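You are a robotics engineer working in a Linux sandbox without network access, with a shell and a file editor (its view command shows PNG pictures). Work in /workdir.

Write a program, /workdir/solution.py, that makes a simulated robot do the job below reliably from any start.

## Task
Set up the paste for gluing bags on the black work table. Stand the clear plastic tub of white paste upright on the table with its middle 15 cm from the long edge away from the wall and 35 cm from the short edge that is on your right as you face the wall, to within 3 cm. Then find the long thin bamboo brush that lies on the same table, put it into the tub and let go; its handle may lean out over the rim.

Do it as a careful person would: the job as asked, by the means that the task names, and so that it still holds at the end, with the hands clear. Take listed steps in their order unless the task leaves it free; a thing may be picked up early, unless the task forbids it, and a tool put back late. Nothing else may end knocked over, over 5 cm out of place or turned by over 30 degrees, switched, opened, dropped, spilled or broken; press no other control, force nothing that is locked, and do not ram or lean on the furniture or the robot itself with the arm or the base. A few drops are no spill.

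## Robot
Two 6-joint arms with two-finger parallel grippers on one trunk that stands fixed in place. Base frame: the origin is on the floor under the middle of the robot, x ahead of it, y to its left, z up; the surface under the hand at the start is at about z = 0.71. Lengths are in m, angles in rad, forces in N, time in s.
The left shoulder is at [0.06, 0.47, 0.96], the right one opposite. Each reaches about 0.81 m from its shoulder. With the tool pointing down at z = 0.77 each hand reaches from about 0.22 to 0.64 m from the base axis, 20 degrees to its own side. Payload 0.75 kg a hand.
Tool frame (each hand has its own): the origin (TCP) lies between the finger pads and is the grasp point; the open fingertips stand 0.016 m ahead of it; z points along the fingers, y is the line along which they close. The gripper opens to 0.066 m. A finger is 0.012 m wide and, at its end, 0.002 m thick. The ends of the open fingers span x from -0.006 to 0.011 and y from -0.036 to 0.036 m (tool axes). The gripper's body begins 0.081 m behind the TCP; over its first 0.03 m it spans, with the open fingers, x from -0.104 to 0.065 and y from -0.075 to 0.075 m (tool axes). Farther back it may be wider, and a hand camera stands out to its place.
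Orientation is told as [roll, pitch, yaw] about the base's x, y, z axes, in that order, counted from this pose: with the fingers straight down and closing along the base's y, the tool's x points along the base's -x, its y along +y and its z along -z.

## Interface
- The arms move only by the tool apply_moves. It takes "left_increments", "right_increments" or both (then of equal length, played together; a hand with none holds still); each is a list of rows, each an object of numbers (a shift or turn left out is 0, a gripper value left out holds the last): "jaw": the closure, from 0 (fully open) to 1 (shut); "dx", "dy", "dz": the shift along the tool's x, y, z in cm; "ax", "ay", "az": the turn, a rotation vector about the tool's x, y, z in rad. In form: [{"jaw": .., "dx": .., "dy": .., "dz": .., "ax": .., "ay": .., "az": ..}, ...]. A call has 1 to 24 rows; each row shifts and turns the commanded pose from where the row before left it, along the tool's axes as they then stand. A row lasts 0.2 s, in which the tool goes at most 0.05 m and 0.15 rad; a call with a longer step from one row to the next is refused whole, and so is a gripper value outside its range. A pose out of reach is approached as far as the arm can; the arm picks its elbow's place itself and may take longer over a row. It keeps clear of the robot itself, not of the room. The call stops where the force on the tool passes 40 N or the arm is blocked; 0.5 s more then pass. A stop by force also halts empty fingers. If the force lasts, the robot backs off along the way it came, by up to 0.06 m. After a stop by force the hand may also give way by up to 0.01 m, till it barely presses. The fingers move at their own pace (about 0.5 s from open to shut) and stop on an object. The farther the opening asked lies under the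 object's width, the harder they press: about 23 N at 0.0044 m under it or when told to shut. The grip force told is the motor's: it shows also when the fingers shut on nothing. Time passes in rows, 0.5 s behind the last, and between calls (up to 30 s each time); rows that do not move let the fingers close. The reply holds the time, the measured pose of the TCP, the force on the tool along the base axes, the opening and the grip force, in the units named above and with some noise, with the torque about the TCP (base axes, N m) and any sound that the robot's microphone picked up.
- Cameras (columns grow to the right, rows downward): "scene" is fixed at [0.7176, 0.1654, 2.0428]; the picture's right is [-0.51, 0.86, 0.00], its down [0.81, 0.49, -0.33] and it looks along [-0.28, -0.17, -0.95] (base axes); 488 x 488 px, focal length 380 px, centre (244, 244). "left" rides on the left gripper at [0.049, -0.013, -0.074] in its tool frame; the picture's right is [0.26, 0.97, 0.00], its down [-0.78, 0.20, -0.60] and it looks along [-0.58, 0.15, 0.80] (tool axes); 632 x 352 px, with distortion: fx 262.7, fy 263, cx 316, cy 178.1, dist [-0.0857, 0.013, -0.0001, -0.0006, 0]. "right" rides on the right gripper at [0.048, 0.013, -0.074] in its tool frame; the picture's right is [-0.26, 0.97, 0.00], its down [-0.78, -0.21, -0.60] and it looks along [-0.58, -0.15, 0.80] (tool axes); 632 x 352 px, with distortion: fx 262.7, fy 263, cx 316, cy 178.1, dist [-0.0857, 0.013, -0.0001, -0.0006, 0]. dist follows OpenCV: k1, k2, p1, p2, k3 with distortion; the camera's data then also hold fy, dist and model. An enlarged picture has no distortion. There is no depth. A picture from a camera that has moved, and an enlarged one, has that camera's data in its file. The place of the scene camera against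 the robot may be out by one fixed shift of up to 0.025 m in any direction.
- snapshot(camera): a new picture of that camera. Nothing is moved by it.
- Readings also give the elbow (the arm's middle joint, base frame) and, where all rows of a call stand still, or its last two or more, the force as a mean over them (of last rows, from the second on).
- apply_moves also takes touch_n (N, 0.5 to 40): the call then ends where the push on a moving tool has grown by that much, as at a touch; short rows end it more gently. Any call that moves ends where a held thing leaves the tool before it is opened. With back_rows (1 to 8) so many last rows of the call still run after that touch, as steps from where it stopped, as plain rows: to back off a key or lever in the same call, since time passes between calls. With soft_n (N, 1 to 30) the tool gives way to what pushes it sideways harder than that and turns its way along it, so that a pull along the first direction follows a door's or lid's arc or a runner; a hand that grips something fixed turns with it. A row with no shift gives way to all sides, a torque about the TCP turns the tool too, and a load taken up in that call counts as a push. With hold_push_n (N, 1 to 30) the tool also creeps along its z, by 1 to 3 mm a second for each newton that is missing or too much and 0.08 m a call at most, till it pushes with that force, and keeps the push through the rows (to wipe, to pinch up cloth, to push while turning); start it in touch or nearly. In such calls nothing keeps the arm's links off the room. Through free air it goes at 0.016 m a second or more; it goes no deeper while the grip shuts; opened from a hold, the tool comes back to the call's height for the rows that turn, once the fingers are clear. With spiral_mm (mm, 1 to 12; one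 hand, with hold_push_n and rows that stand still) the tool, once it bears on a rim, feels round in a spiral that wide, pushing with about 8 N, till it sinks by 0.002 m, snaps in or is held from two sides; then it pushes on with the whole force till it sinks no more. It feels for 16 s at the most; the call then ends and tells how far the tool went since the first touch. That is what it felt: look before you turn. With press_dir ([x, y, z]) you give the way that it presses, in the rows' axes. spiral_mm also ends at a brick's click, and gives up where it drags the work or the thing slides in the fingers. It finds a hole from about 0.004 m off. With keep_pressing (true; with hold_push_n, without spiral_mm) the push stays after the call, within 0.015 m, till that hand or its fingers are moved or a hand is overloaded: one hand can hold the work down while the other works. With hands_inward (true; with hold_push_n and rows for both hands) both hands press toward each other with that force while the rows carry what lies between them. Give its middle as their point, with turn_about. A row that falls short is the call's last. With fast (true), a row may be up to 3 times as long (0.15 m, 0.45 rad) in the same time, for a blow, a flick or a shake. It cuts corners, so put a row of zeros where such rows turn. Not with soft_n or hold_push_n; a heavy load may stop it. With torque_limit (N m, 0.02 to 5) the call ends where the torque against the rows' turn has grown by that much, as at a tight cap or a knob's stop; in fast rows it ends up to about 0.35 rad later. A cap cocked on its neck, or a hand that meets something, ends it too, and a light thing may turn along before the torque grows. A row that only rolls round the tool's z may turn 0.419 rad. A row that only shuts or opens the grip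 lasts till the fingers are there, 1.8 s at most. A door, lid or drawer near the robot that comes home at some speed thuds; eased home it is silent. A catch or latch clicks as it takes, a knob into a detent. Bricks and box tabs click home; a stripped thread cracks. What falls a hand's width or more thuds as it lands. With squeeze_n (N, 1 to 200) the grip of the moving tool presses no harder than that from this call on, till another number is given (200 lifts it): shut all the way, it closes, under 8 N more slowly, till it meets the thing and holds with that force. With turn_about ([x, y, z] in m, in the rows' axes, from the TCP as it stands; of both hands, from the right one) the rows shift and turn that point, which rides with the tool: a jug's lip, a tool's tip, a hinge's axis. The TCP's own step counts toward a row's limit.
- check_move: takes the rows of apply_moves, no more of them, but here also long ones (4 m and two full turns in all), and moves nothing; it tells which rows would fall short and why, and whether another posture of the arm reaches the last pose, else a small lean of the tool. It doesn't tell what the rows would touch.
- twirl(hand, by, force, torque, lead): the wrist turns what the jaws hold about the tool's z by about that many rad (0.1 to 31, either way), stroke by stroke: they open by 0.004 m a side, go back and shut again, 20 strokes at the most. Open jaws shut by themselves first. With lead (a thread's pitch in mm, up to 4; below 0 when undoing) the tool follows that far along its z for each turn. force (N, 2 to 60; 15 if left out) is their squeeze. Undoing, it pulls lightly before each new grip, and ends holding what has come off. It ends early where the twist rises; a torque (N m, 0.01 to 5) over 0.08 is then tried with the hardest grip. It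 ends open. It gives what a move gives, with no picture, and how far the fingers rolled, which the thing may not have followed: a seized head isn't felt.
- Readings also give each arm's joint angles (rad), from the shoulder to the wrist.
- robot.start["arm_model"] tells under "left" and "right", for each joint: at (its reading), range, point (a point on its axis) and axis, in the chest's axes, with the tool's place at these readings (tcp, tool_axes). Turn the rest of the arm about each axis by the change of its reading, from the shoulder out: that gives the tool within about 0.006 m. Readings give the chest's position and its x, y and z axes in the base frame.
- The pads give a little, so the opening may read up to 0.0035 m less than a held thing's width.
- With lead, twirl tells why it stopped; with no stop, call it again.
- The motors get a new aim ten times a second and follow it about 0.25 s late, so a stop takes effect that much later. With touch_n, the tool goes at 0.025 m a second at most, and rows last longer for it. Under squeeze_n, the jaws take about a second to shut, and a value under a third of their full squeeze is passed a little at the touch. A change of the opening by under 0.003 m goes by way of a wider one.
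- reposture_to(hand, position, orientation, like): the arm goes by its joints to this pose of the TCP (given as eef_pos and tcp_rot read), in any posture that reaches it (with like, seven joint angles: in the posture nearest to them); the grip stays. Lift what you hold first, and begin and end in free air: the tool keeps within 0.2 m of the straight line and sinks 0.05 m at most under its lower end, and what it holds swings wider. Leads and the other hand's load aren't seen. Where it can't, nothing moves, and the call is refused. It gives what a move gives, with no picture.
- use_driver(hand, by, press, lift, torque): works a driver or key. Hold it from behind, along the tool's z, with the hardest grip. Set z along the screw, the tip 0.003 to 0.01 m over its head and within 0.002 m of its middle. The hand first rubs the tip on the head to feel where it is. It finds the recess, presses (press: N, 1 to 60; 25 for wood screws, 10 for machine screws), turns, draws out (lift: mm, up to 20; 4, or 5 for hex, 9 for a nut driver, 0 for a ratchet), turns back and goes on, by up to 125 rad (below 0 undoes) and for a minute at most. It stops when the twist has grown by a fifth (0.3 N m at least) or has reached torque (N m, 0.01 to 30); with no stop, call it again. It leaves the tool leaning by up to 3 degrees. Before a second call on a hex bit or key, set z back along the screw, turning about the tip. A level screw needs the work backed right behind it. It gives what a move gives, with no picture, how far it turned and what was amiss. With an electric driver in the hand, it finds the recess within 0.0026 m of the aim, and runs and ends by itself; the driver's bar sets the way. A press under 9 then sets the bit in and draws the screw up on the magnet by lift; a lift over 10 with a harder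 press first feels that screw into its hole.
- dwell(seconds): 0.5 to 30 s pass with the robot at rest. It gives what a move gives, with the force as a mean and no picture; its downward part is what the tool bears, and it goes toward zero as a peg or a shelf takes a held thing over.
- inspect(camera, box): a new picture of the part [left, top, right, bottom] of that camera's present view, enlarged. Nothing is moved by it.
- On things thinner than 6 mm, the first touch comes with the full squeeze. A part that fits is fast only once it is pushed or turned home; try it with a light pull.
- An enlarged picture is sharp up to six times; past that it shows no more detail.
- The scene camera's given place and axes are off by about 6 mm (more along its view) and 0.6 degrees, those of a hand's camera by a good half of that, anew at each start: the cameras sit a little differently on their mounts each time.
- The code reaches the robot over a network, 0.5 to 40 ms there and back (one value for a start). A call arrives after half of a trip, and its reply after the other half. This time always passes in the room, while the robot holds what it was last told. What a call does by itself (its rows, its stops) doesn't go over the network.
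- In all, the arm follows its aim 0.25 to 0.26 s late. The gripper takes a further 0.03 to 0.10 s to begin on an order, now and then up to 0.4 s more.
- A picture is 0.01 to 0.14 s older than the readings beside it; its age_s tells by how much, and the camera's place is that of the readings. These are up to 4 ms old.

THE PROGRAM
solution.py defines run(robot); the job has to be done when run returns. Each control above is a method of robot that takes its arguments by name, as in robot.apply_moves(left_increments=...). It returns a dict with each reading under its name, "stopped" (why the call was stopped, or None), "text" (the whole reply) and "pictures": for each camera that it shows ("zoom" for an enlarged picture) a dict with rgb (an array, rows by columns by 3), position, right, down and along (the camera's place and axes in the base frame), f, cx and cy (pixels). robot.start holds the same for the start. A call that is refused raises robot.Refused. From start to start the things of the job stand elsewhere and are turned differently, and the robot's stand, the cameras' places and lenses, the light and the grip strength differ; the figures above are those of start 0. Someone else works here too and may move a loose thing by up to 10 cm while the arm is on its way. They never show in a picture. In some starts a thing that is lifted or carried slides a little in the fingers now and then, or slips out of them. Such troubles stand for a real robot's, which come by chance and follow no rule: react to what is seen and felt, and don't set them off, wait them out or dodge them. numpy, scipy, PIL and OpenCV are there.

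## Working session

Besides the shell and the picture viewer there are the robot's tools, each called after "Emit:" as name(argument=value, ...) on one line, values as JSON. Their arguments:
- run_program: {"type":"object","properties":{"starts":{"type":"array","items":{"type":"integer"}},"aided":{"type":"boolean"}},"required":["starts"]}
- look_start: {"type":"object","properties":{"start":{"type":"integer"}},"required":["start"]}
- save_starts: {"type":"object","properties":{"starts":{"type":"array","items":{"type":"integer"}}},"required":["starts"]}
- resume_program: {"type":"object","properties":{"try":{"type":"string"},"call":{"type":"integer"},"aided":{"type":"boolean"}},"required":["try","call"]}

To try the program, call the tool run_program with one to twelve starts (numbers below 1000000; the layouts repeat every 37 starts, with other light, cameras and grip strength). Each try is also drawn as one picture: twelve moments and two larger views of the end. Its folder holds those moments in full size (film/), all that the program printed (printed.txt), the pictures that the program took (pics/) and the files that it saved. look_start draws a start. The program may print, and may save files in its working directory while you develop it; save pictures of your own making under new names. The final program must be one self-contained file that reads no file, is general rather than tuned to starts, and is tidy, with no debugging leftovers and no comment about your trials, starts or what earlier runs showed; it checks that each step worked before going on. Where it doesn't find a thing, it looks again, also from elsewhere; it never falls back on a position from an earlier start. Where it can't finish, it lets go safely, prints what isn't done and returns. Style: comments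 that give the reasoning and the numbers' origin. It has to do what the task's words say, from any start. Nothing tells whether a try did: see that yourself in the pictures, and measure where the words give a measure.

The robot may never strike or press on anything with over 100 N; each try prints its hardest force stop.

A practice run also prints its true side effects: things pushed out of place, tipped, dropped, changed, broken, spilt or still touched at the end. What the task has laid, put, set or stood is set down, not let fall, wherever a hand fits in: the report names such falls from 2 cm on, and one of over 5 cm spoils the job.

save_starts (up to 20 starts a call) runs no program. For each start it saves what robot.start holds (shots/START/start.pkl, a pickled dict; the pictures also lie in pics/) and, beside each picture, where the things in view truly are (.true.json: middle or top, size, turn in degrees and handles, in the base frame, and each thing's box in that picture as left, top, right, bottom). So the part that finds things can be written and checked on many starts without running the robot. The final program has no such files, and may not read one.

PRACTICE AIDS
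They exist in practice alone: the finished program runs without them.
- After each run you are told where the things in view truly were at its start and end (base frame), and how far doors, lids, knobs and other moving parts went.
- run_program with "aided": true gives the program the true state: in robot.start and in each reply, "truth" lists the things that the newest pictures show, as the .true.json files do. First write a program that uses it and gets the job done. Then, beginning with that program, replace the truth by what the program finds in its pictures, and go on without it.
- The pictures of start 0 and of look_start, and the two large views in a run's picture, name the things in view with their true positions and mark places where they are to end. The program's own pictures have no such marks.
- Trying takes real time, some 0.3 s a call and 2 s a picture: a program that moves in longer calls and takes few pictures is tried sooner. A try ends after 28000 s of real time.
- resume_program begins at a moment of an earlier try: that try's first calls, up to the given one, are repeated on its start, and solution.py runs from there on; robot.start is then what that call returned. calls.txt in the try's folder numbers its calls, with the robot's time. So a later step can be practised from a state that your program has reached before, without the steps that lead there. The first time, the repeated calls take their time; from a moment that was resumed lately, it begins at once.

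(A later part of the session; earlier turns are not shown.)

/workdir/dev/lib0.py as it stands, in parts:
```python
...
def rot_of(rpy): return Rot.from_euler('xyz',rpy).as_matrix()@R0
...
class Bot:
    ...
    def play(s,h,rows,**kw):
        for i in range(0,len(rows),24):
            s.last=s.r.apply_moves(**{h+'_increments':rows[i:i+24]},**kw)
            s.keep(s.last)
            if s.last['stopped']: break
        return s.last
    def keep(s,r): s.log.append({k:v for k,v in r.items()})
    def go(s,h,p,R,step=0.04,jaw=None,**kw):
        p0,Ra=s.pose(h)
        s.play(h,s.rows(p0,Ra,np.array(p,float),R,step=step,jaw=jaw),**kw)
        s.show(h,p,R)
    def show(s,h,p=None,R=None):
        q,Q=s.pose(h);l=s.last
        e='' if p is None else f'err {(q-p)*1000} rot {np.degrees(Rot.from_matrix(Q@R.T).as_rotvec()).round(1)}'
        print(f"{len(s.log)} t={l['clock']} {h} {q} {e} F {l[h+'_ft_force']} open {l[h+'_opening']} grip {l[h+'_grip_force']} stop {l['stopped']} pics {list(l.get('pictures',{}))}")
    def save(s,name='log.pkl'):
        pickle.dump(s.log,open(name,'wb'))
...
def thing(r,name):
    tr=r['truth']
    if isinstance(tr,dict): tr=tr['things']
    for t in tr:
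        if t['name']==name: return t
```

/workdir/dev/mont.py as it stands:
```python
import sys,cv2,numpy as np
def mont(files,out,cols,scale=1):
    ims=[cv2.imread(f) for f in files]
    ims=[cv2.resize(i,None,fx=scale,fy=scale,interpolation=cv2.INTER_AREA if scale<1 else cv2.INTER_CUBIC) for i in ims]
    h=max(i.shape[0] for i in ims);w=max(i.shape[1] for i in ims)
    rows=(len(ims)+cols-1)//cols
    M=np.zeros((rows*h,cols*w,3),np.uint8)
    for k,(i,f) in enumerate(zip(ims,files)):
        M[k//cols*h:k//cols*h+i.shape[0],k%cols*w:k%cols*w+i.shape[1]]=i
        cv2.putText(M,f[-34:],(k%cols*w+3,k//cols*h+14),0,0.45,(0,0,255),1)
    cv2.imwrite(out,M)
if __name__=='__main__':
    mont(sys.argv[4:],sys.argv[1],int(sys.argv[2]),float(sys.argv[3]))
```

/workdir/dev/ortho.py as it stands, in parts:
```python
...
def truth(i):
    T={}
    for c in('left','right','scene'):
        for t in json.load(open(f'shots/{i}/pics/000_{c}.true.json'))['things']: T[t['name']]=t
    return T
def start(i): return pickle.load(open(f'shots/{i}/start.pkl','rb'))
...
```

View /workdir/dev/m1.png

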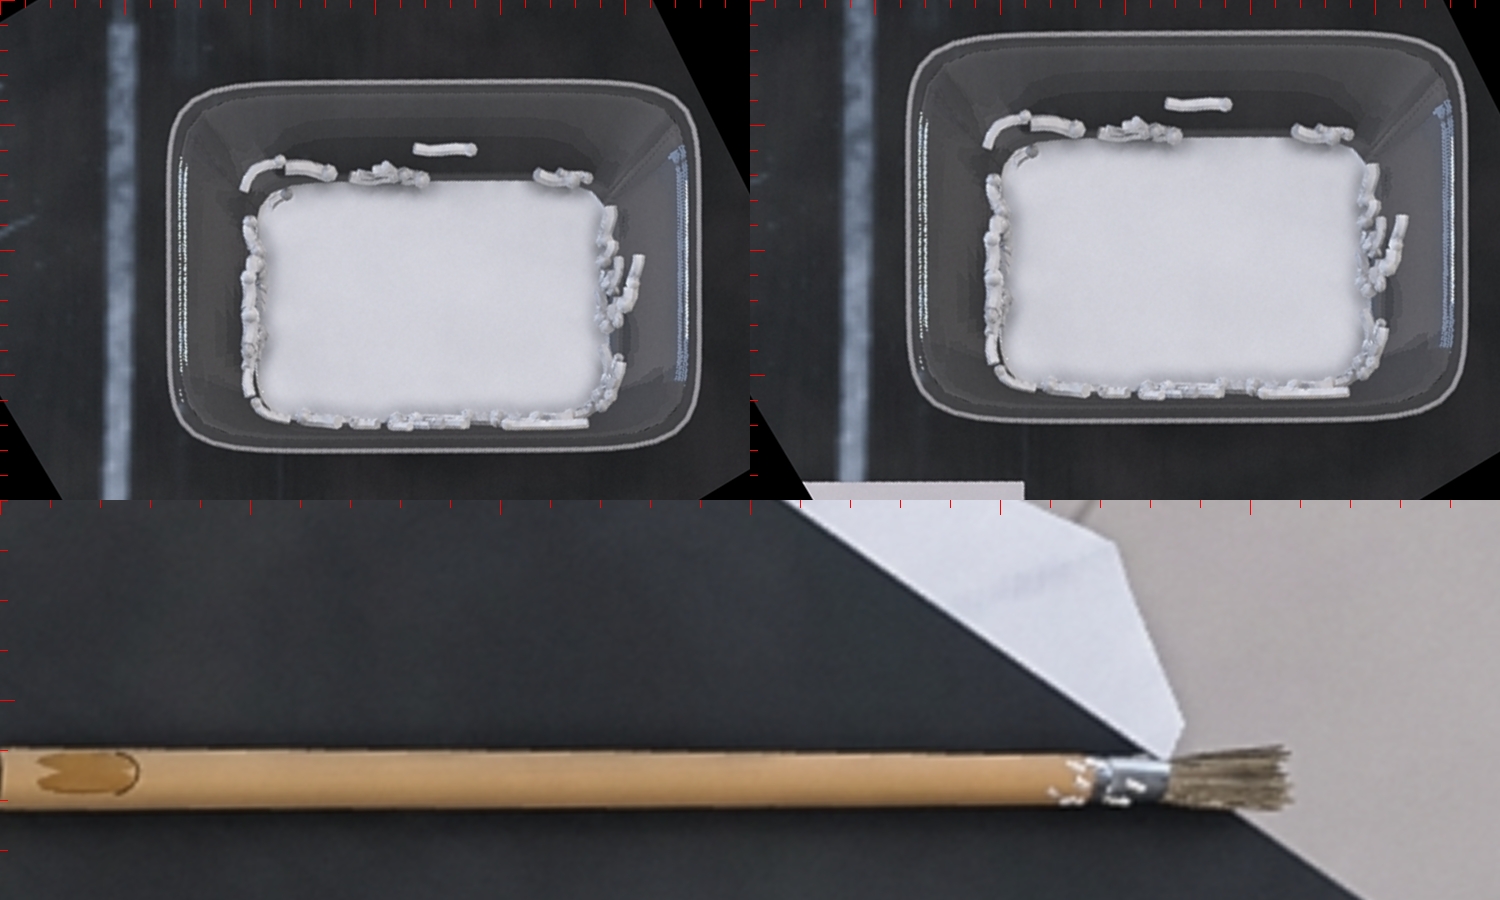

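```bash
cd /workdir; cat > dev/e2.py <<'E'
def run(robot):
    b=Bot(robot)
    def T(cam='scene'):
        r=robot.snapshot(camera=cam); b.keep(r)
        t=thing(r,'clear paste tub'); print('   tub',t)
        return t
    tub=np.array(thing(robot.start,'clear paste tub')['centre'])
    D=rot_of([0,0,0])
    b.go('right',[0.2,-0.7,1.05],D)
    for side in ('short','long'):
        if side=='short':
            R=rot_of([np.radians(-20),0,0]); g=np.array([tub[0],tub[1]+0.0945,0.766])
        else:
            R=rot_of([np.radians(18),0,np.radians(90)]) ; R=rot_of([np.radians(-18),0,np.radians(90)]); g=np.array([tub[0]-0.063,tub[1],0.766])
        z=R[:,2]; print(R)
        b.go('left',g-z*0.12,R); b.go('left',g-z*0.06,R); T('left')
        b.go('left',g,R,step=0.015); b.go('left',g,R,step=0.015); T('left')
        b.play('left',[{'jaw':1.0}]); b.show('left'); T('left')
        b.go('left',g+[0,0,0.02],R,step=0.01); T('left')
        b.go('left',g+[0,0,0.05],R,step=0.01); T('left'); T()
        r=robot.dwell(seconds=3); b.last=r; b.show('left'); T('left')
        d=np.array([0,-0.06,0])
        b.go('left',g+d+[0,0,0.05],R,step=0.02); T('left')
        b.go('left',g+d+[0,0,0.0],R,step=0.01); T('left')
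        b.play('left',[{'jaw':0.0}]); b.show('left'); T('left')
        b.go('left',g+d-z*0.12,R); t=T()
        tub=np.array(t['centre'])
    b.save()
E
cat dev/lib0.py dev/e2.py > solution.py
```

```text
(no output)
```

Emit:
run_program(starts=[0], aided=true)

```text
start 0: the program ran to its end; ended at 41 s after 47 calls; force stops 0; side effects: none; picture: runs/004_start0/film.png
truly, at the start (base frame, m): clear paste tub middle [0.402, 0.165, 0.745], turned -90.0 degrees; black work table top [0.61, 0.1, 0.71], turned -90.0 degrees; bamboo paste brush middle [0.472, -0.434, 0.715], turned -145.0 degrees; unfinished paper bag middle [0.598, -0.035, 0.712], its own corners [[0.594, -0.1, 0.716], [0.602, -0.1, 0.716], [0.703, 0.1, 0.711], [0.493, 0.1, 0.711]], 85% lying open
truly, at the end (base frame, m): clear paste tub middle [0.406, 0.046, 0.745], turned -86.0 degrees; black work table top [0.61, 0.1, 0.71], turned -90.0 degrees; bamboo paste brush middle [0.472, -0.434, 0.715], turned -145.0 degrees; yellow card former middle [0.598, 0.092, 0.711], turned 0.0 degrees; unfinished paper bag middle [0.598, -0.035, 0.712], its own corners [[0.594, -0.1, 0.716], [0.602, -0.1, 0.716], [0.703, 0.1, 0.711], [0.493, 0.1, 0.711]], 85% lying open
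'centre': [0.41, 0.107, 0.745], 'size': [0.203, 0.138, 0.071], 'yaw': -87.0, 'tilt': 0, 'foot_top_z': [0.71, 0.781]}
30 t=28.8 left [0.3487 0.1065 0.7647]  F [-5.8, 9.5, 2.0] open 0.0025 grip 23.2 stop None pics []
   tub {'name': 'clear paste tub', 'centre': [0.407, 0.108, 0.747], 'size': [0.203, 0.138, 0.071], 'yaw': -86.0, 'tilt': 2, 'foot_top_z': [0.709, 0.785]}
32 t=29.9 left [0.3459 0.1107 0.7716] err [ -1.1   3.7 -14.4] rot [1.2 0.7 0.3] F [3.7, -5.8, -10.0] open 0.0023 grip 23.6 stop None pics []
   tub {'name': 'clear paste tub', 'centre': [0.404, 0.113, 0.752], 'size': [0.203, 0.138, 0.071], 'yaw': -85.0, 'tilt': 1, 'foot_top_z': [0.714, 0.789]}
34 t=31.5 left [0.3456 0.1107 0.8137] err [-1.4  3.7 -2.3] rot [0.7 0.4 0. ] F [0.2, 2.3, -9.9] open 0.0023 grip 23.1 stop None pics []
   tub {'name': 'clear paste tub', 'centre': [0.404, 0.112, 0.794], 'size': [0.203, 0.138, 0.071], 'yaw': -86.0, 'tilt': 1, 'foot_top_z': [0.758, 0.831]}
   tub {'name': 'clear paste tub', 'centre': [0.404, 0.112, 0.794], 'size': [0.203, 0.138, 0.071], 'yaw': -86.0, 'tilt': 1, 'foot_top_z': [0.758, 0.831]}
36 t=35.0 left [0.346  0.1097 0.8153]  F [1.9, -0.9, -9.9] open 0.0023 grip 23.5 stop None pics []
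   tub {'name': 'clear paste tub', 'centre': [0.404, 0.111, 0.796], 'size': [0.203, 0.138, 0.071], 'yaw': -86.0, 'tilt': 1, 'foot_top_z': [0.759, 0.832]}
38 t=36.4 left [0.3491 0.0456 0.8325] err [ 2.1 -1.4 16.5] rot [-1.4 -0.8 -0.1] F [-8.3, 14.9, 1.0] open 0.0025 grip 22.7 stop None pics []
   tub {'name': 'clear paste tub', 'centre': [0.408, 0.045, 0.814], 'size': [0.203, 0.138, 0.071], 'yaw': -86.0, 'tilt': 2, 'foot_top_z': [0.774, 0.854]}
40 t=38.3 left [0.3476 0.0452 0.7669] err [ 0.6 -1.8  0.9] rot [-0.2  0.   0. ] F [-5.9, 14.7, 2.0] open 0.0025 grip 23.5 stop None pics []
   tub {'name': 'clear paste tub', 'centre': [0.406, 0.046, 0.747], 'size': [0.203, 0.138, 0.071], 'yaw': -86.0, 'tilt': 1, 'foot_top_z': [0.71, 0.784]}
42 t=39.5 left [0.3476 0.0447 0.7662]  F [-3.3, 6.0, 4.0] open 0.066 grip 0.0 stop None pics []
   tub {'name': 'clear paste tub', 'centre': [0.406, 0.046, 0.745], 'size': [0.203, 0.138, 0.071], 'yaw': -86.0, 'tilt': 0, 'foot_top_z': [0.71, 0.781]}
44 t=40.8 left [0.3116 0.0479 0.8652] err [  1.682    0.9    -14.9268] rot [ 1.1  0.3 -0.1] F [3.9, -8.1, -5.9] open 0.066 grip 0.1 stop None pics []
   tub {'name': 'clear paste tub', 'centre': [0.406, 0.046, 0.745], 'size': [0.203, 0.138, 0.071], 'yaw': -86.0, 'tilt': 0, 'foot_top_z': [0.71, 0.781]}
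```

```bash
cd /workdir; sed -e "s/'name': 'clear paste tub', //; s/'size': \[0.203, 0.138, 0.071\], //; s/pics \[\]//" runs/004_start0/printed.txt | head -36; d=runs/004_start0/pics; ls $d/*.png | xargs -n1 basename | tr '\n' ' '
```

```text
1 t=3.3 right [ 0.2001 -0.6971  1.0442] err [ 0.1  2.9 -5.8] rot [ 1.3 -0.5  0.2] F [-5.0, 8.2, -5.5] open 0.066 grip 0.1 stop None 
[[-1.      0.      0.    ]
 [ 0.      0.9397 -0.342 ]
 [ 0.     -0.342  -0.9397]]
2 t=5.5 left [0.4012 0.2971 0.8851] err [-0.8    -3.4424  6.3369] rot [-0.9 -0.3 -0.5] F [2.6, -0.9, 5.5] open 0.066 grip 0.2 stop None 
3 t=6.4 left [0.4035 0.282  0.8226] err [1.5    1.9788 0.2184] rot [-0.2 -0.1  0.4] F [4.9, -0.3, 5.6] open 0.066 grip 0.0 stop None 
   tub {'centre': [0.402, 0.165, 0.745], 'yaw': -90.0, 'tilt': 0, 'foot_top_z': [0.71, 0.781]}
5 t=7.9 left [0.397  0.2621 0.7622] err [-5.   2.6 -3.8] rot [0.6 0.7 0.1] F [-9.1, 5.1, 5.3] open 0.066 grip 0.1 stop None 
6 t=8.6 left [0.4025 0.2585 0.7645] err [ 0.5 -1.  -1.5] rot [0.  0.  0.1] F [-10.5, 3.5, 3.2] open 0.066 grip 0.0 stop None 
   tub {'centre': [0.402, 0.165, 0.745], 'yaw': -90.0, 'tilt': 0, 'foot_top_z': [0.71, 0.781]}
8 t=9.8 left [0.4038 0.2565 0.7659]  F [-8.9, 4.2, 3.9] open 0.0068 grip 22.9 stop None 
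   tub {'centre': [0.403, 0.165, 0.746], 'yaw': -90.0, 'tilt': 0, 'foot_top_z': [0.71, 0.781]}
10 t=10.9 left [0.4018 0.2587 0.7771] err [-0.2 -0.8 -8.9] rot [ 0.1  0.6 -0.2] F [7.7, -6.2, -6.5] open 0.0048 grip 23.3 stop None 
   tub {'centre': [0.401, 0.169, 0.75], 'yaw': -90.0, 'tilt': 4, 'foot_top_z': [0.707, 0.794]}
12 t=12.2 left [0.4    0.2616 0.8131] err [-2.   2.1 -2.9] rot [ 0.6  0.3 -0.5] F [10.8, -6.6, -8.0] open 0.0046 grip 23.1 stop None 
   tub {'centre': [0.403, 0.172, 0.784], 'yaw': -87.0, 'tilt': 6, 'foot_top_z': [0.737, 0.831]}
   tub {'centre': [0.403, 0.172, 0.784], 'yaw': -87.0, 'tilt': 6, 'foot_top_z': [0.737, 0.831]}
14 t=15.8 left [0.3999 0.2619 0.8138]  F [9.9, -3.6, -8.3] open 0.0046 grip 23.1 stop None 
   tub {'centre': [0.403, 0.172, 0.784], 'yaw': -87.0, 'tilt': 6, 'foot_top_z': [0.738, 0.831]}
16 t=17.1 left [0.4024 0.2027 0.8252] err [0.4 3.2 9.2] rot [-0.4 -0.6  0.1] F [-11.3, 7.1, 1.8] open 0.0046 grip 23.3 stop None 
   tub {'centre': [0.406, 0.111, 0.799], 'yaw': -86.0, 'tilt': 5, 'foot_top_z': [0.755, 0.843]}
18 t=18.9 left [0.4055 0.1972 0.7723] err [ 3.5 -2.3  6.3] rot [-0.3 -0.6  0.8] F [-9.2, 7.2, 9.1] open 0.0049 grip 23.2 stop None 
   tub {'centre': [0.41, 0.106, 0.749], 'yaw': -87.0, 'tilt': 3, 'foot_top_z': [0.708, 0.79]}
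20 t=20.0 left [0.4042 0.1981 0.7681]  F [-10.6, 7.4, 4.0] open 0.066 grip 0.0 stop None 
   tub {'centre': [0.41, 0.107, 0.745], 'yaw': -87.0, 'tilt': 0, 'foot_top_z': [0.71, 0.781]}
22 t=21.1 left [0.4009 0.2378 0.8677] err [ -1.1     -2.7424 -11.0631] rot [ 0.3  0.9 -0.2] F [3.7, -2.1, -7.1] open 0.066 grip 0.0 stop None 
   tub {'centre': [0.41, 0.107, 0.745], 'yaw': -87.0, 'tilt': 0, 'foot_top_z': [0.71, 0.781]}
[[-0.     -0.9511  0.309 ]
 [-1.      0.     -0.    ]
 [ 0.     -0.309  -0.9511]]
24 t=24.5 left [0.3128 0.1107 0.8895] err [2.882  3.7    9.3732] rot [-0.2 -1.2  0.1] F [-5.3, 12.5, -0.5] open 0.066 grip 0.0 stop None 
25 t=25.4 left [0.3265 0.1044 0.8262] err [-1.959  -2.6     3.1366] rot [-0.1 -0.1  0. ] F [-4.6, 5.0, 2.7] open 0.066 grip 0.0 stop None 
   tub {'centre': [0.41, 0.107, 0.745], 'yaw': -87.0, 'tilt': 0, 'foot_top_z': [0.71, 0.781]}
27 t=26.9 left [0.3462 0.1078 0.7635] err [-0.8  0.8 -2.5] rot [ 0.1  0.4 -0.2] F [-7.2, 10.2, 4.9] open 0.066 grip 0.1 stop None 
28 t=27.7 left [0.3481 0.1078 0.7639] err [ 1.1  0.8 -2.1] rot [ 0.  -0.1  0.2] F [-5.6, 8.8, 2.4] open 0.066 grip 0.0 stop None 
   tub {'centre': [0.41, 0.107, 0.745], 'yaw': -87.0, 'tilt': 0, 'foot_top_z': [0.71, 0.781]}
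000_left.png 000_right.png 000_scene.png 005_left.png 008_left.png 010_left.png 013_left.png 015_left.png 016_scene.png 018_left.png 020_left.png 023_left.png 025_left.png 027_scene.png 030_left.png 034_left.png 036_left.png 038_left.png 040_left.png 041_scene.png 043_left.png 045_left.png 048_left.png 050_left.png 052_scene.png 
```

```bash
cd /workdir; d=runs/004_start0/pics; python3 dev/mont.py dev/m1.png 3 0.8 $d/005_left.png $d/008_left.png $d/010_left.png $d/015_left.png $d/025_left.png $d/030_left.png $d/034_left.png $d/036_left.png $d/040_left.png
```

```text
(no output)
```

View /workdir/dev/m1.png

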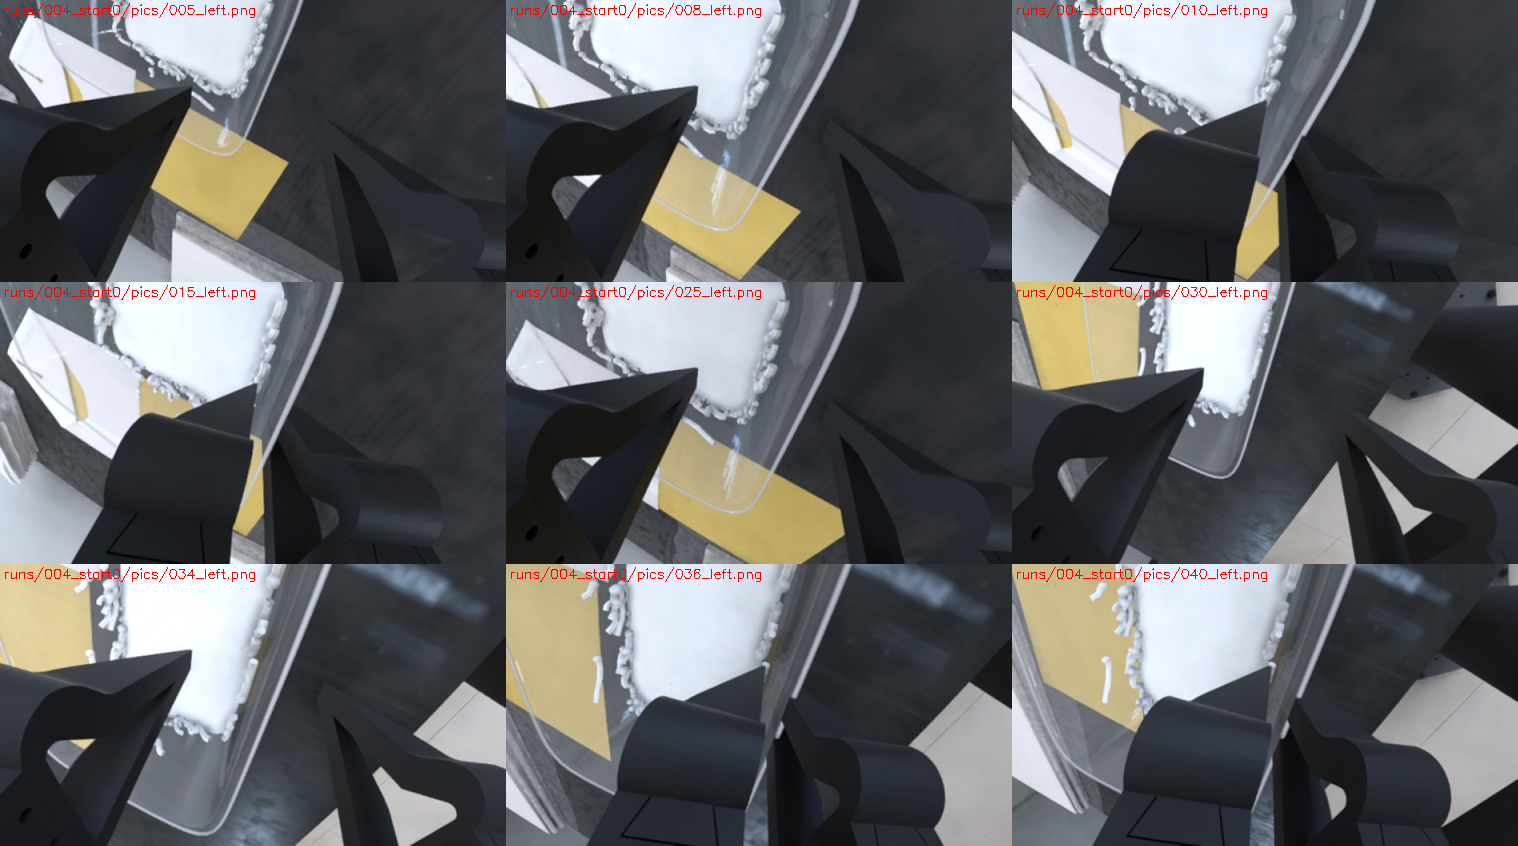

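```bash
cd /workdir; mkdir -p src; cat > src/10_head.py <<'E'
import cv2
import numpy as np
from scipy.optimize import least_squares
from scipy.spatial.transform import Rotation

# ---- The job (from the task's words), in metres ----
GOAL_FROM_FRONT = 0.15      # the tub's middle from the long edge away from the wall
GOAL_FROM_RIGHT = 0.35      # ... and from the short edge on the right
GOAL_TOLERANCE = 0.03

# ---- The things, measured in enlarged pictures, in metres ----
TABLE_Z = 0.71
TABLE_LENGTH, TABLE_DEPTH = 1.20, 0.74
RIM_HALF = np.array([0.106, 0.0735])     # the bright bead round the tub's top
RIM_HEIGHT = 0.070
PASTE_HALF = np.array([0.073, 0.049])    # the paste covers the tub's floor
PASTE_HEIGHT = 0.007
WOOD_LENGTH = 0.218                      # the bamboo part of the brush
HEAD_LENGTH = 0.040                      # ferrule and bristles
BRUSH_RADIUS = 0.0057

UP = np.array([0.0, 0.0, 1.0])


# --------------------------------------------------------------------------
# Geometry
# --------------------------------------------------------------------------

def unit(v):
    return np.asarray(v, float) / np.linalg.norm(v)


def heading(yaw):
    """The level unit vector at this yaw."""
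    return np.array([np.cos(yaw), np.sin(yaw), 0.0])


def turn(rotvec):
    return Rotation.from_rotvec(rotvec).as_matrix()


def wrap(angle, period=2 * np.pi):
    return (angle + period / 2) % period - period / 2


def outline(half, count):
    """Evenly spaced points and outward normals of a box with rounded corners.

    A superellipse of exponent 6.5 matches both the tub's rim and its floor.
    """
    t = np.linspace(0, 2 * np.pi, 2001)
    ray = np.c_[np.cos(t), np.sin(t)]
    dense = ray * half / (np.abs(ray) ** 6.5).sum(1, keepdims=True) ** (1 / 6.5)
    arc = np.r_[0, np.cumsum(np.linalg.norm(np.diff(dense, axis=0), axis=1))]
    at = np.linspace(0, arc[-1], count, endpoint=False)
    points = np.c_[np.interp(at, arc, dense[:, 0]), np.interp(at, arc, dense[:, 1])]
    normals = np.sign(points) * np.abs(points / half) ** 5.5 / half
    return points, normals / np.linalg.norm(normals, axis=1, keepdims=True)


class Place:
    """A level frame on the table: a thing's middle and the yaw of its long axis."""

    def __init__(self, x, y, yaw, z=TABLE_Z):
        self.middle = np.array([x, y, z], float)
        self.yaw = float(yaw)
        self.along = heading(yaw)
        self.across = heading(yaw + np.pi / 2)

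    def point(self, along, across=0.0, height=0.0):
        along, across, height = (np.asarray(v, float)[..., None] for v in (along, across, height))
        return self.middle + along * self.along + across * self.across + height * UP

    def local(self, points):
        return (np.asarray(points) - self.middle) @ np.c_[self.along, self.across]

    def shifted(self, by):
        x, y, z = self.middle + by
        return Place(x, y, self.yaw, z)


class View:
    """One picture with its camera: projects base-frame points and samples the picture there."""

    def __init__(self, picture):
        self.rgb = np.asarray(picture["rgb"], np.float32)
        self.position = np.array(picture["position"], float)
        self.axes = np.array([picture["right"], picture["down"], picture["along"]], float)
        self.f = np.array([picture["f"], picture.get("fy", picture["f"])], float)
        self.centre = np.array([picture["cx"], picture["cy"]], float)
        self.radial = np.array(picture.get("dist", (0.0, 0.0))[:2], float)
        self.size = np.array(self.rgb.shape[1::-1])
        self.free = np.ones(self.rgb.shape[:2], np.float32)     # 0 where a finger is in the way
        # Logarithms make contrasts independent of the light; the offset tames the grain in black.
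        self.light = np.log(self.rgb.mean(2) + 10)
        self.warmth = np.log(self.rgb[..., 0] + 20) - np.log(self.rgb[..., 2] + 20)

    def moved(self, shift=(0, 0, 0), rotvec=(0, 0, 0), about=(0, 0, 0)):
        """The same picture with its camera's pose corrected."""
        other = object.__new__(View)
        other.__dict__.update(self.__dict__)
        rotation = turn(rotvec)
        other.position = about + rotation @ (self.position - about) + shift
        other.axes = self.axes @ rotation.T
        return other

    def project(self, points):
        local = (np.asarray(points) - self.position) @ self.axes.T
        # Points behind or far beside the camera land outside the picture, not on a folded lens model.
        flat = np.clip(local[..., :2] / np.maximum(local[..., 2:], 1e-3), -3, 3)
        r2 = (flat ** 2).sum(-1, keepdims=True)
        return self.centre + self.f * flat * (1 + self.radial[0] * r2 + self.radial[1] * r2 ** 2)

    def ray(self, pixels):
        seen = (np.asarray(pixels, float) - self.centre) / self.f
        flat = seen
        for _ in range(12):
            r2 = (flat ** 2).sum(-1, keepdims=True)
            flat = seen / (1 + self.radial[0] * r2 + self.radial[1] * r2 ** 2)
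        return flat @ self.axes[:2] + self.axes[2]

    def on_level(self, pixels, z):
        """Where these pixels' rays meet the level plane at height z."""
        ray = self.ray(pixels)
        return self.position + ray * (z - self.position[2]) / np.minimum(ray[..., 2:], -1e-3)

    def sample(self, layer, points):
        """A layer's values at a 2-D array of points, and where they are really seen."""
        pixels = (self.project(points) - 0.5).astype(np.float32)
        values = cv2.remap(layer, pixels, None, cv2.INTER_LINEAR, borderMode=cv2.BORDER_REPLICATE)
        return values, cv2.remap(self.free, pixels, None, cv2.INTER_LINEAR) > 0.99

    def top_view(self, layer, place, half, cell, height=0.0):
        """A layer as seen from above round a place: rows run along it, columns across it."""
        along, across = (cell * np.arange(-round(h / cell), round(h / cell) + 1) for h in half)
        points = place.point(along[:, None], across[None, :], height)
        return (*self.sample(layer, points), points)


def shifted(image, rows, columns):
    """image[r + rows, c + columns] at [r, c], with zeros from outside."""
    return cv2.warpAffine(image, np.float32([[1, 0, -columns], [0, 1, -rows]]), image.shape[::-1])


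def peak_offset(profile, index):
    """The sub-sample place of each row's peak, by a parabola through three samples."""
    rows = np.arange(len(profile))
    index = np.clip(index, 1, profile.shape[1] - 2)
    before, at, after = (profile[rows, index + k] for k in (-1, 0, 1))
    return index + np.clip(0.5 * (before - after) / np.minimum(before - 2 * at + after, -1e-6), -1, 1)
E
cat > src/20_table.py <<'E'


# --------------------------------------------------------------------------
# Finding the table
# --------------------------------------------------------------------------

def search_table(view):
    """The table-sized box whose outline best parts dark inside from light outside."""
    cell = 0.008
    half = np.array([TABLE_LENGTH, TABLE_DEPTH]) / 2 / cell
    best_score, best = 0.0, None
    for yaw in np.radians(np.arange(0, 180, 1.5)):
        # The arms reach 0.8 m, so 1.3 m round a point ahead of the robot takes in any usable table.
        light, seen, points = view.top_view(view.light, Place(0.5, 0, yaw), (1.3, 1.3), cell)
        seen = seen.astype(np.float32)
        score = np.zeros_like(light)
        for axis in (0, 1):
            step = np.eye(2)[axis]
            rise = shifted(light, *(2 * step)) - shifted(light, *(-2 * step))
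            rise *= shifted(seen, *(2 * step)) * shifted(seen, *(-2 * step))
            run = int(2 * half[1 - axis]) | 1
            for side in (-1, 1):
                # Clipped, so that a long faint edge counts for more than a short glaring one.
                edge = cv2.boxFilter(np.clip(side * rise, -0.15, 0.6), -1, (1, run) if axis else (run, 1),
                                     normalize=False, borderType=cv2.BORDER_CONSTANT)
                score += shifted(edge, *(side * half[axis] * step))
        index = np.unravel_index(np.argmax(score), score.shape)
        if score[index] > best_score:
            best_score, best = score[index], Place(*points[index][:2], yaw)
    return best


def find_table(view):
    """The table's frame and the error of the scene camera's height, or None.

    The frame's `across` points to the wall, so that `along` points to the right of someone who
    faces it. The robot can't stand in the wall: the long edge nearer to it is the open one.
    """
    table = search_table(view)
    if table is None:
        return None
    if table.across @ table.middle < 0:
        table = Place(*table.middle[:2], table.yaw + np.pi)
    half = np.array([TABLE_LENGTH, TABLE_DEPTH]) / 2
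    spots, normals = [], []
    for axis in (0, 1):
        for side in (-1, 1):
            for run in np.arange(0.08 - half[1 - axis], half[1 - axis] - 0.08, 0.008):  # not the round corners
                spots.append(side * half[axis] * np.eye(2)[axis] + run * np.eye(2)[1 - axis])
                normals.append(side * np.eye(2)[axis])
    spots, normals = np.array(spots), np.array(normals)
    state = np.r_[table.middle[:2], table.yaw, 0.0]
    for reach in (0.03, 0.015, 0.012):
        table, camera = Place(*state[:3]), view.moved(shift=state[3] * UP)
        steps = np.arange(-reach, reach + 1e-6, 0.001)
        probes = spots[:, None] + normals[:, None] * steps[:, None]
        grey, seen = camera.sample(view.rgb.mean(2), table.point(probes[..., 0], probes[..., 1]))
        rise = cv2.GaussianBlur(np.gradient(grey, axis=1), (9, 1), 1.5)
        at = steps[0] + 0.001 * peak_offset(rise, rise.argmax(1))
        good = seen.all(1) & (grey[:, -3:].mean(1) > 1.6 * grey[:, :3].mean(1))
        if good.sum() < 20:
            return None
        pixels = camera.project(table.point(*(spots + normals * at[:, None]).T))[good]

        def misfit(s):
            found = Place(*s[:3]).local(view.moved(shift=s[3] * UP).on_level(pixels, TABLE_Z))
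            # In units of 1.5 mm; the last term says that the camera's height is good to 25 mm.
            return np.r_[((found - spots[good]) * normals[good]).sum(1) / 0.0015, s[3] / 0.025]

        fit = least_squares(misfit, state, loss="cauchy", x_scale=0.01)
        state = fit.x
    agreeing = normals[good][np.abs(fit.fun[:-1]) < 2.5]
    # The goal is measured from the front and the right edge: 12 cm of each must really be seen.
    if (agreeing[:, 1] < 0).sum() < 15 or (agreeing[:, 0] > 0).sum() < 15:
        return None
    return Place(*state[:3]), state[3]
E
cat > dev/t_table.py <<'E'
import sys,time; sys.path.insert(0,'dev')
from ortho import truth,start
exec(open('src/10_head.py').read()+open('src/20_table.py').read())
for i in range(40):
    s=start(i);T=truth(i);tb=T['black work table']
    v=View(s['pictures']['scene']);t=time.time()
    r=find_table(v)
    if r is None: print(i,None);continue
    P,dz=r
    print(i,((P.middle-tb['top'])*1000).round(0)[:2],round(np.degrees(P.yaw)%360-360-tb['yaw'],2),round(dz*1000),round(time.time()-t,2))
E
python3 dev/t_table.py
```

```text
0 [ 5. 26.] 0.06 5 1.55
1 [-9. -0.] 0.23 2 1.52
2 [ 7. -1.] -0.49 12 1.49
3 [-15. -40.] -0.52 -14 1.59
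4 [11. -4.] -0.28 8 1.57
5 [-13.   1.] 0.15 8 1.5
6 [ 6. -7.] 0.46 7 1.56
7 [ -4. -20.] -0.1 -7 1.54
8 [-30.  15.] -0.16 2 1.67
9 [ -7. -13.] 0.09 7 1.91
10 [-10.   0.] 0.55 3 1.94
11 [5. 8.] 0.14 4 1.76
12 [-26. -29.] 0.13 16 1.59
13 [-1.  8.] -0.34 12 1.54
14 [ 4. 11.] -0.04 -5 1.4
15 [-21. -34.] 0.23 -2 1.42
16 [  8. -10.] -0.03 -1 1.41
17 [-16.  36.] -0.3 -4 1.35
18 [ 12. -12.] -0.37 7 1.47
19 [-10. -16.] -0.53 -6 1.52
20 [-22.   4.] -0.08 22 1.51
21 [ 14. -22.] -0.13 2 1.43
22 [-28. -23.] -0.12 -8 1.48
23 [-8.  6.] 0.18 -2 1.42
24 [ -6. -19.] -0.05 -4 1.49
25 [-14. -25.] -0.74 1 1.66
26 [7. 6.] -0.33 -1 1.34
27 [ -3. -23.] 0.15 2 1.41
28 [ 15. -13.] -0.08 -2 1.33
29 [ 7. -1.] -0.26 5 1.46
30 [ -4. -12.] -0.42 6 1.52
31 [-12.   2.] 0.06 0 1.43
32 [ -4. -26.] -0.27 -2 1.46
33 [-27.   4.] 0.31 21 1.38
34 [ 19. -28.] 0.02 -3 1.28
35 [ 11. -31.] -0.29 -1 1.47
36 [-15.  -9.] 0.04 8 1.47
37 [-23. -13.] 0.27 4 1.48
38 [12. 13.] -0.29 -1 1.49
39 [  2. -17.] -0.98 12 1.42
```

```bash
cd /workdir; cat > src/30_tub.py <<'E'


# --------------------------------------------------------------------------
# Finding the tub
# --------------------------------------------------------------------------

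def search_paste(view, table):
    """Rough places of paste-sized white patches with dark on all sides, best first."""
    cell = 0.004
    half = np.array([TABLE_LENGTH, TABLE_DEPTH]) / 2
    light, seen, _ = view.top_view(view.light, table, half, cell)
    black, white = np.percentile(light[seen], (30, 92))     # the bare table and the paper on it
    whiteness = np.clip((view.light - black) / max(white - black, 0.5), 0, 1).astype(np.float32)
    cells = PASTE_HALF / cell
    found = []
    for yaw in table.yaw + np.radians(np.arange(0, 180, 10)):
        layer, _, points = view.top_view(whiteness, Place(*table.middle[:2], yaw), (0.72, 0.72), cell,
                                         PASTE_HEIGHT)
        rows, columns = (int(1.8 * c) | 1 for c in cells)
        sides = []
        for sign in (-1, 1):        # strips 14 mm outside the patch: past the smears, inside the rim
            sides.append(shifted(cv2.blur(layer, (columns, 3)), sign * (cells[0] + 3.5), 0))
            sides.append(shifted(cv2.blur(layer, (3, rows)), 0, sign * (cells[1] + 3.5)))
        score = cv2.blur(layer, (columns, rows)) - 0.5 * (np.mean(sides, 0) + np.max(sides, 0))
        score[(np.abs(table.local(points)) > half).any(-1)] = 0
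        index = np.unravel_index(np.argmax(score), score.shape)
        found.append((score[index], Place(*points[index][:2], yaw)))
    distinct = []
    for score, place in sorted(found, key=lambda f: -f[0]):
        if score > 0.2 and all(np.linalg.norm(place.middle - p.middle) > 0.05 for p in distinct):
            distinct.append(place)
    return distinct


class TubModel:
    """The two outlines by which the tub is seen: the bead of its rim and the edge of the paste."""

    def __init__(self):
        rim, rim_normals = outline(RIM_HALF, 120)
        # Smears on the walls widen the white patch by about 2 mm.
        paste, paste_normals = outline(PASTE_HALF + 0.002, 60)
        self.is_rim = np.arange(180) < 120
        self.spots = np.c_[np.r_[rim, paste], np.where(self.is_rim, RIM_HEIGHT, PASTE_HEIGHT)]
        self.normals = np.r_[rim_normals, paste_normals]
        self.sigma = np.where(self.is_rim, 0.001, 0.003)

    def measure(self, view, tub, reach):
        """Looks for each outline point sideways of where it should show, up to `reach` away.

        Gives the pixels found, the picture's normals there and which were visible and found.
        """
        points = tub.point(*self.spots.T)
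        outward = self.normals @ np.array([tub.along, tub.across])
        sight = points - view.position
        sideways = np.cross(np.cross(UP, outward), sight)
        sideways *= np.sign((sideways * outward).sum(1, keepdims=True))
        sideways /= np.linalg.norm(sideways, axis=1, keepdims=True)
        step, flank = 0.0005, 6     # the bead is 2 mm thick: 3 mm to its side is background
        count = int(reach / step) + flank
        offsets = step * np.arange(-count, count + 1)
        light, seen = view.sample(view.light, points[:, None] + sideways[:, None] * offsets[:, None])
        light = cv2.GaussianBlur(light, (5, 1), 1.0)
        inner, centre, outer = light[:, :-2 * flank], light[:, flank:-flank], light[:, 2 * flank:]
        response = np.where(self.is_rim[:, None], centre - np.maximum(inner, outer), (inner - outer) / 3)
        clear = seen[:, :-2 * flank] & seen[:, flank:-flank] & seen[:, 2 * flank:]
        offsets = offsets[flank:-flank]
        response = response * clear * (1 - 0.4 * (offsets / reach) ** 2)
        at = offsets[0] + step * peak_offset(response, response.argmax(1))
        pixels = view.project(points + sideways * at[:, None])
        along = view.project(points + 0.001 * np.cross(UP, outward)) - view.project(points)
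        normals = along[:, ::-1] * (1, -1) / np.maximum(np.linalg.norm(along, axis=1, keepdims=True), 1e-9)
        visible = clear[:, len(offsets) // 2]
        return pixels, normals, visible, visible & (response.max(1) > 0.07)

    def fit(self, view, tub, reaches, tcp=None):
        """Refines the tub's place. Gives it, the hand's tilt error and the share of the rim that fits.

        With `tcp`, the picture is a hand camera's, which is truly turned by some degrees about
        that point and is some millimetres higher or lower than read: both are solved for as well.
        """
        about = np.zeros(3) if tcp is None else tcp
        spread = np.array([0.05, 0.05, 0.3, 0.005, 0.05, 0.05] if tcp is not None
                          else [0.05, 0.05, 0.3, 1e-4, 1e-4, 1e-4])
        first = np.r_[tub.middle[:2], tub.yaw, tub.middle[2], 0, 0]
        state = first.copy()

        def unpack(s):
            return view.moved(rotvec=(s[4], s[5], 0), about=about), Place(*s[:4])

        share = 0.0
        for reach in reaches:
            pixels, normals, visible, found = self.measure(*unpack(state), reach)
            if found.sum() < 12:
                return tub, np.zeros(3), 0.0
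            sigma = np.maximum(self.sigma, reach / 6)

            def misfit(s):
                camera, place = unpack(s)
                points = place.point(*self.spots.T)
                metres_per_pixel = np.linalg.norm(points - camera.position, axis=1) / camera.f[0]
                return ((camera.project(points) - pixels) * normals).sum(1) * metres_per_pixel

            state = least_squares(lambda s: np.r_[(misfit(s) / sigma)[found], (s - first) / spread],
                                  state, loss="cauchy", x_scale=spread, max_nfev=15).x
            fits = found & (np.abs(misfit(state)) < 2 * self.sigma)
            share = (fits & self.is_rim).sum() / max((visible & self.is_rim).sum(), 30)
        return unpack(state)[1], np.r_[state[4:], 0.0], share


TUB = TubModel()
E
cat > dev/common.py <<'E'
import sys,time,glob,pickle,json,os; sys.path.insert(0,'dev')
from ortho import truth,start
from lib0 import rot_of,thing
for _f in sorted(glob.glob('src/*.py')): exec(compile(open(_f).read(),_f,'exec'))
np.set_printoptions(precision=4,suppress=True,linewidth=200)
def tplace(t): return Place(t['centre'][0],t['centre'][1],np.radians(t['yaw']))
def draw_tub(im,view,tub,col):
    for u,v in view.project(tub.point(*TUB.spots.T)):
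        if abs(u)<2000 and abs(v)<2000: cv2.circle(im,(int(u*16-8),int(v*16-8)),12,col,-1,cv2.LINE_AA,4)
def sheet(ims,out,cols,scale=1):
    ims=[cv2.resize(i,None,fx=scale,fy=scale,interpolation=cv2.INTER_AREA) for i in ims]
    h=max(i.shape[0] for i in ims);w=max(i.shape[1] for i in ims)
    M=np.zeros(((len(ims)+cols-1)//cols*h,cols*w,3),np.uint8)
    for k,i in enumerate(ims): M[k//cols*h:k//cols*h+i.shape[0],k%cols*w:k%cols*w+i.shape[1]]=i
    cv2.imwrite(out,M[...,::-1])
def label(im,s): cv2.putText(im,s,(4,18),0,0.6,(255,0,0),2)
E
cat > dev/t_tub.py <<'E'
exec(open('dev/common.py').read())
cache={}
for i in range(40):
    s=start(i);T=truth(i);tb=T['black work table']
    v=View(s['pictures']['scene'])
    P,dz=find_table(v); v=v.moved(shift=dz*UP); cache[i]=(P.middle,P.yaw,dz)
    t=time.time()
    c=search_paste(v,P)
    TP=Place(*tb['top'][:2],np.radians(tb['yaw']))
    tl=TP.local(T['clear paste tub']['centre'])
    out=[]
    for p in c[:2]:
        q,_,sh=TUB.fit(v,p,(0.012,0.006,0.004))
        out.append((((P.local(p.middle)-tl)*1000).round(0),((P.local(q.middle)-tl)*1000).round(1),round(np.degrees(wrap(q.yaw-P.yaw,np.pi)),1),round(sh,2)))
    print(i,len(c),*out[:2],round(time.time()-t,2))
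pickle.dump(cache,open('dev/tables.pkl','wb'))
E
python3 dev/t_tub.py | sed 's/array//g; s/np.float64//g'
cat > dev/t_tubh.py <<'E'
exec(open('dev/common.py').read())
L=pickle.load(open('runs/004_start0/log.pkl','rb'))
ims=[]
for k,l in enumerate(L):
    if 'left' in l['pictures'] and l['left_opening']>0.06:
        v=View(l['pictures']['left']);t=tplace(thing(l,'clear paste tub'));tcp=np.array(l['left_eef_pos'])
        q,rv,sh=TUB.fit(v,t,(0.02,0.012,0.006,0.004),tcp)
        print(k,(q.middle-t.middle)*1000,np.degrees(q.yaw-t.yaw),np.degrees(rv),sh)
        im=l['pictures']['left']['rgb'].copy();draw_tub(im,v,t,(255,0,0));draw_tub(im,v.moved(rotvec=rv,about=tcp),q,(0,255,0));ims.append(im)
sheet(ims,'dev/m1.png',3)
E
python3 dev/t_tubh.py
```

```text
0 1 (([1., 4.]), ([2.3, 0.4]), (0.2), (0.78)) 0.33
1 1 (([5., 3.]), ([1.5, 0.1]), (0.0), (0.88)) 0.31
2 1 (([-7., -2.]), ([-1.7, -1.5]), (-0.1), (0.65)) 0.29
3 1 (([-20.,  -3.]), ([-29.6,  -3. ]), (-5.5), (0.13)) 0.31
4 1 (([-43.,  -2.]), ([-43.,  -1.]), (0.3), (0.35)) 0.31
5 1 (([-43.,  14.]), ([-35.7,  14.4]), (12.4), (0.06)) 0.32
6 2 (([20., -1.]), ([ 8.7, -2.8]), (-0.0), (0.81)) (([673., -98.]), ([ 675.9, -104.4]), (81.6), (0.04)) 0.34
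7 1 (([-7.,  2.]), ([-1.3, -0.3]), (-0.1), (0.58)) 0.34
8 2 (([1., 0.]), ([ 0.5, -0.2]), (0.3), (0.52)) (([539., -78.]), ([537.4, -74.3]), (-63.1), (0.06)) 0.31
9 1 (([ 4., -1.]), ([ 0.3, -1. ]), (0.1), (0.7)) 0.34
10 1 (([6., 0.]), ([ 3.4, -0.5]), (0.5), (0.81)) 0.32
11 1 (([-1.,  6.]), ([-0.3, -0.2]), (0.1), (0.67)) 0.34
12 1 (([-10.,   3.]), ([-4.5, -0.7]), (-0.1), (0.86)) 0.37
13 1 (([-32.,  -2.]), ([-29.3,  -1.5]), (0.0), (0.48)) 0.39
14 1 (([0., 7.]), ([2.9, 1.9]), (0.3), (0.94)) 0.34
15 1 (([-1., -0.]), ([-2.7,  0.3]), (0.3), (0.62)) 0.35
16 1 (([5., 3.]), ([ 0.9, -1.6]), (-0.1), (0.91)) 0.33
17 1 (([3., 1.]), ([ 2.4, -0.9]), (0.1), (0.61)) 0.35
18 1 (([44., -1.]), ([37.8, -0.9]), (0.0), (0.27)) 0.35
19 1 (([-4., -3.]), ([-1.7, -1. ]), (0.0), (0.6)) 0.36
20 1 (([-1.,  4.]), ([-2.8, -1.5]), (-0.1), (0.95)) 0.33
21 1 (([ 0., -2.]), ([-1.1, -1.3]), (0.0), (0.58)) 0.37
22 1 (([ 28., -14.]), ([ 28.1, -20.6]), (-89.5), (0.21)) 0.36
23 1 (([-3.,  7.]), ([-2.4, -0.3]), (0.1), (0.77)) 0.37
24 1 (([-1.,  0.]), ([-1. , -0.8]), (0.2), (0.77)) 0.33
25 1 (([-17.,   1.]), ([-11.9,  -0.7]), (0.2), (0.3)) 0.33
26 1 (([-3.,  4.]), ([-0.9, -1.1]), (0.1), (0.7)) 0.33
27 1 (([ 5., -4.]), ([ 0.9, -0.6]), (0.3), (0.88)) 0.35
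28 2 (([-18.,   1.]), ([-28. ,  -0.9]), (-0.2), (0.22)) (([ 690., -138.]), ([ 687.6, -135.3]), (83.2), (0.0)) 0.35
29 1 (([-8.,  1.]), ([-5. , -1.3]), (0.1), (0.84)) 0.35
30 1 (([3., 2.]), ([-1.7, -1.4]), (0.2), (0.75)) 0.39
31 1 (([0., 2.]), ([ 0.3, -0.5]), (0.2), (0.78)) 0.4
32 1 (([ 0., -4.]), ([-0.7, -1.3]), (0.1), (0.57)) 0.37
33 2 (([-5.,  1.]), ([-2.3, -0. ]), (-0.1), (0.58)) (([399., 349.]), ([397.3, 348.2]), (87.5), (0.0)) 0.36
34 1 (([ 2., -4.]), ([-2.8, -1.9]), (0.6), (0.22)) 0.33
35 1 (([-24.,  14.]), ([-23. ,  11.3]), (16.3), (0.1)) 0.35
36 1 (([2., 2.]), ([ 0.8, -0. ]), (0.3), (0.69)) 0.34
37 1 (([-3., -1.]), ([-2.7, -1.1]), (0.3), (0.8)) 0.36
38 1 (([-4.,  3.]), ([ 0.2, -1.1]), (0.2), (0.71)) 0.37
39 2 (([-11.,   2.]), ([ 0.2, -0.1]), (0.1), (0.69)) (([ 478., -123.]), ([ 490.1, -129.2]), (68.9), (0.09)) 0.37Traceback (most recent call last):
  File "/workdir/dev/t_tubh.py", line 5, in <module>
    if 'left' in l['pictures'] and l['left_opening']>0.06:
                                   ~^^^^^^^^^^^^^^^^
KeyError: 'left_opening'
```

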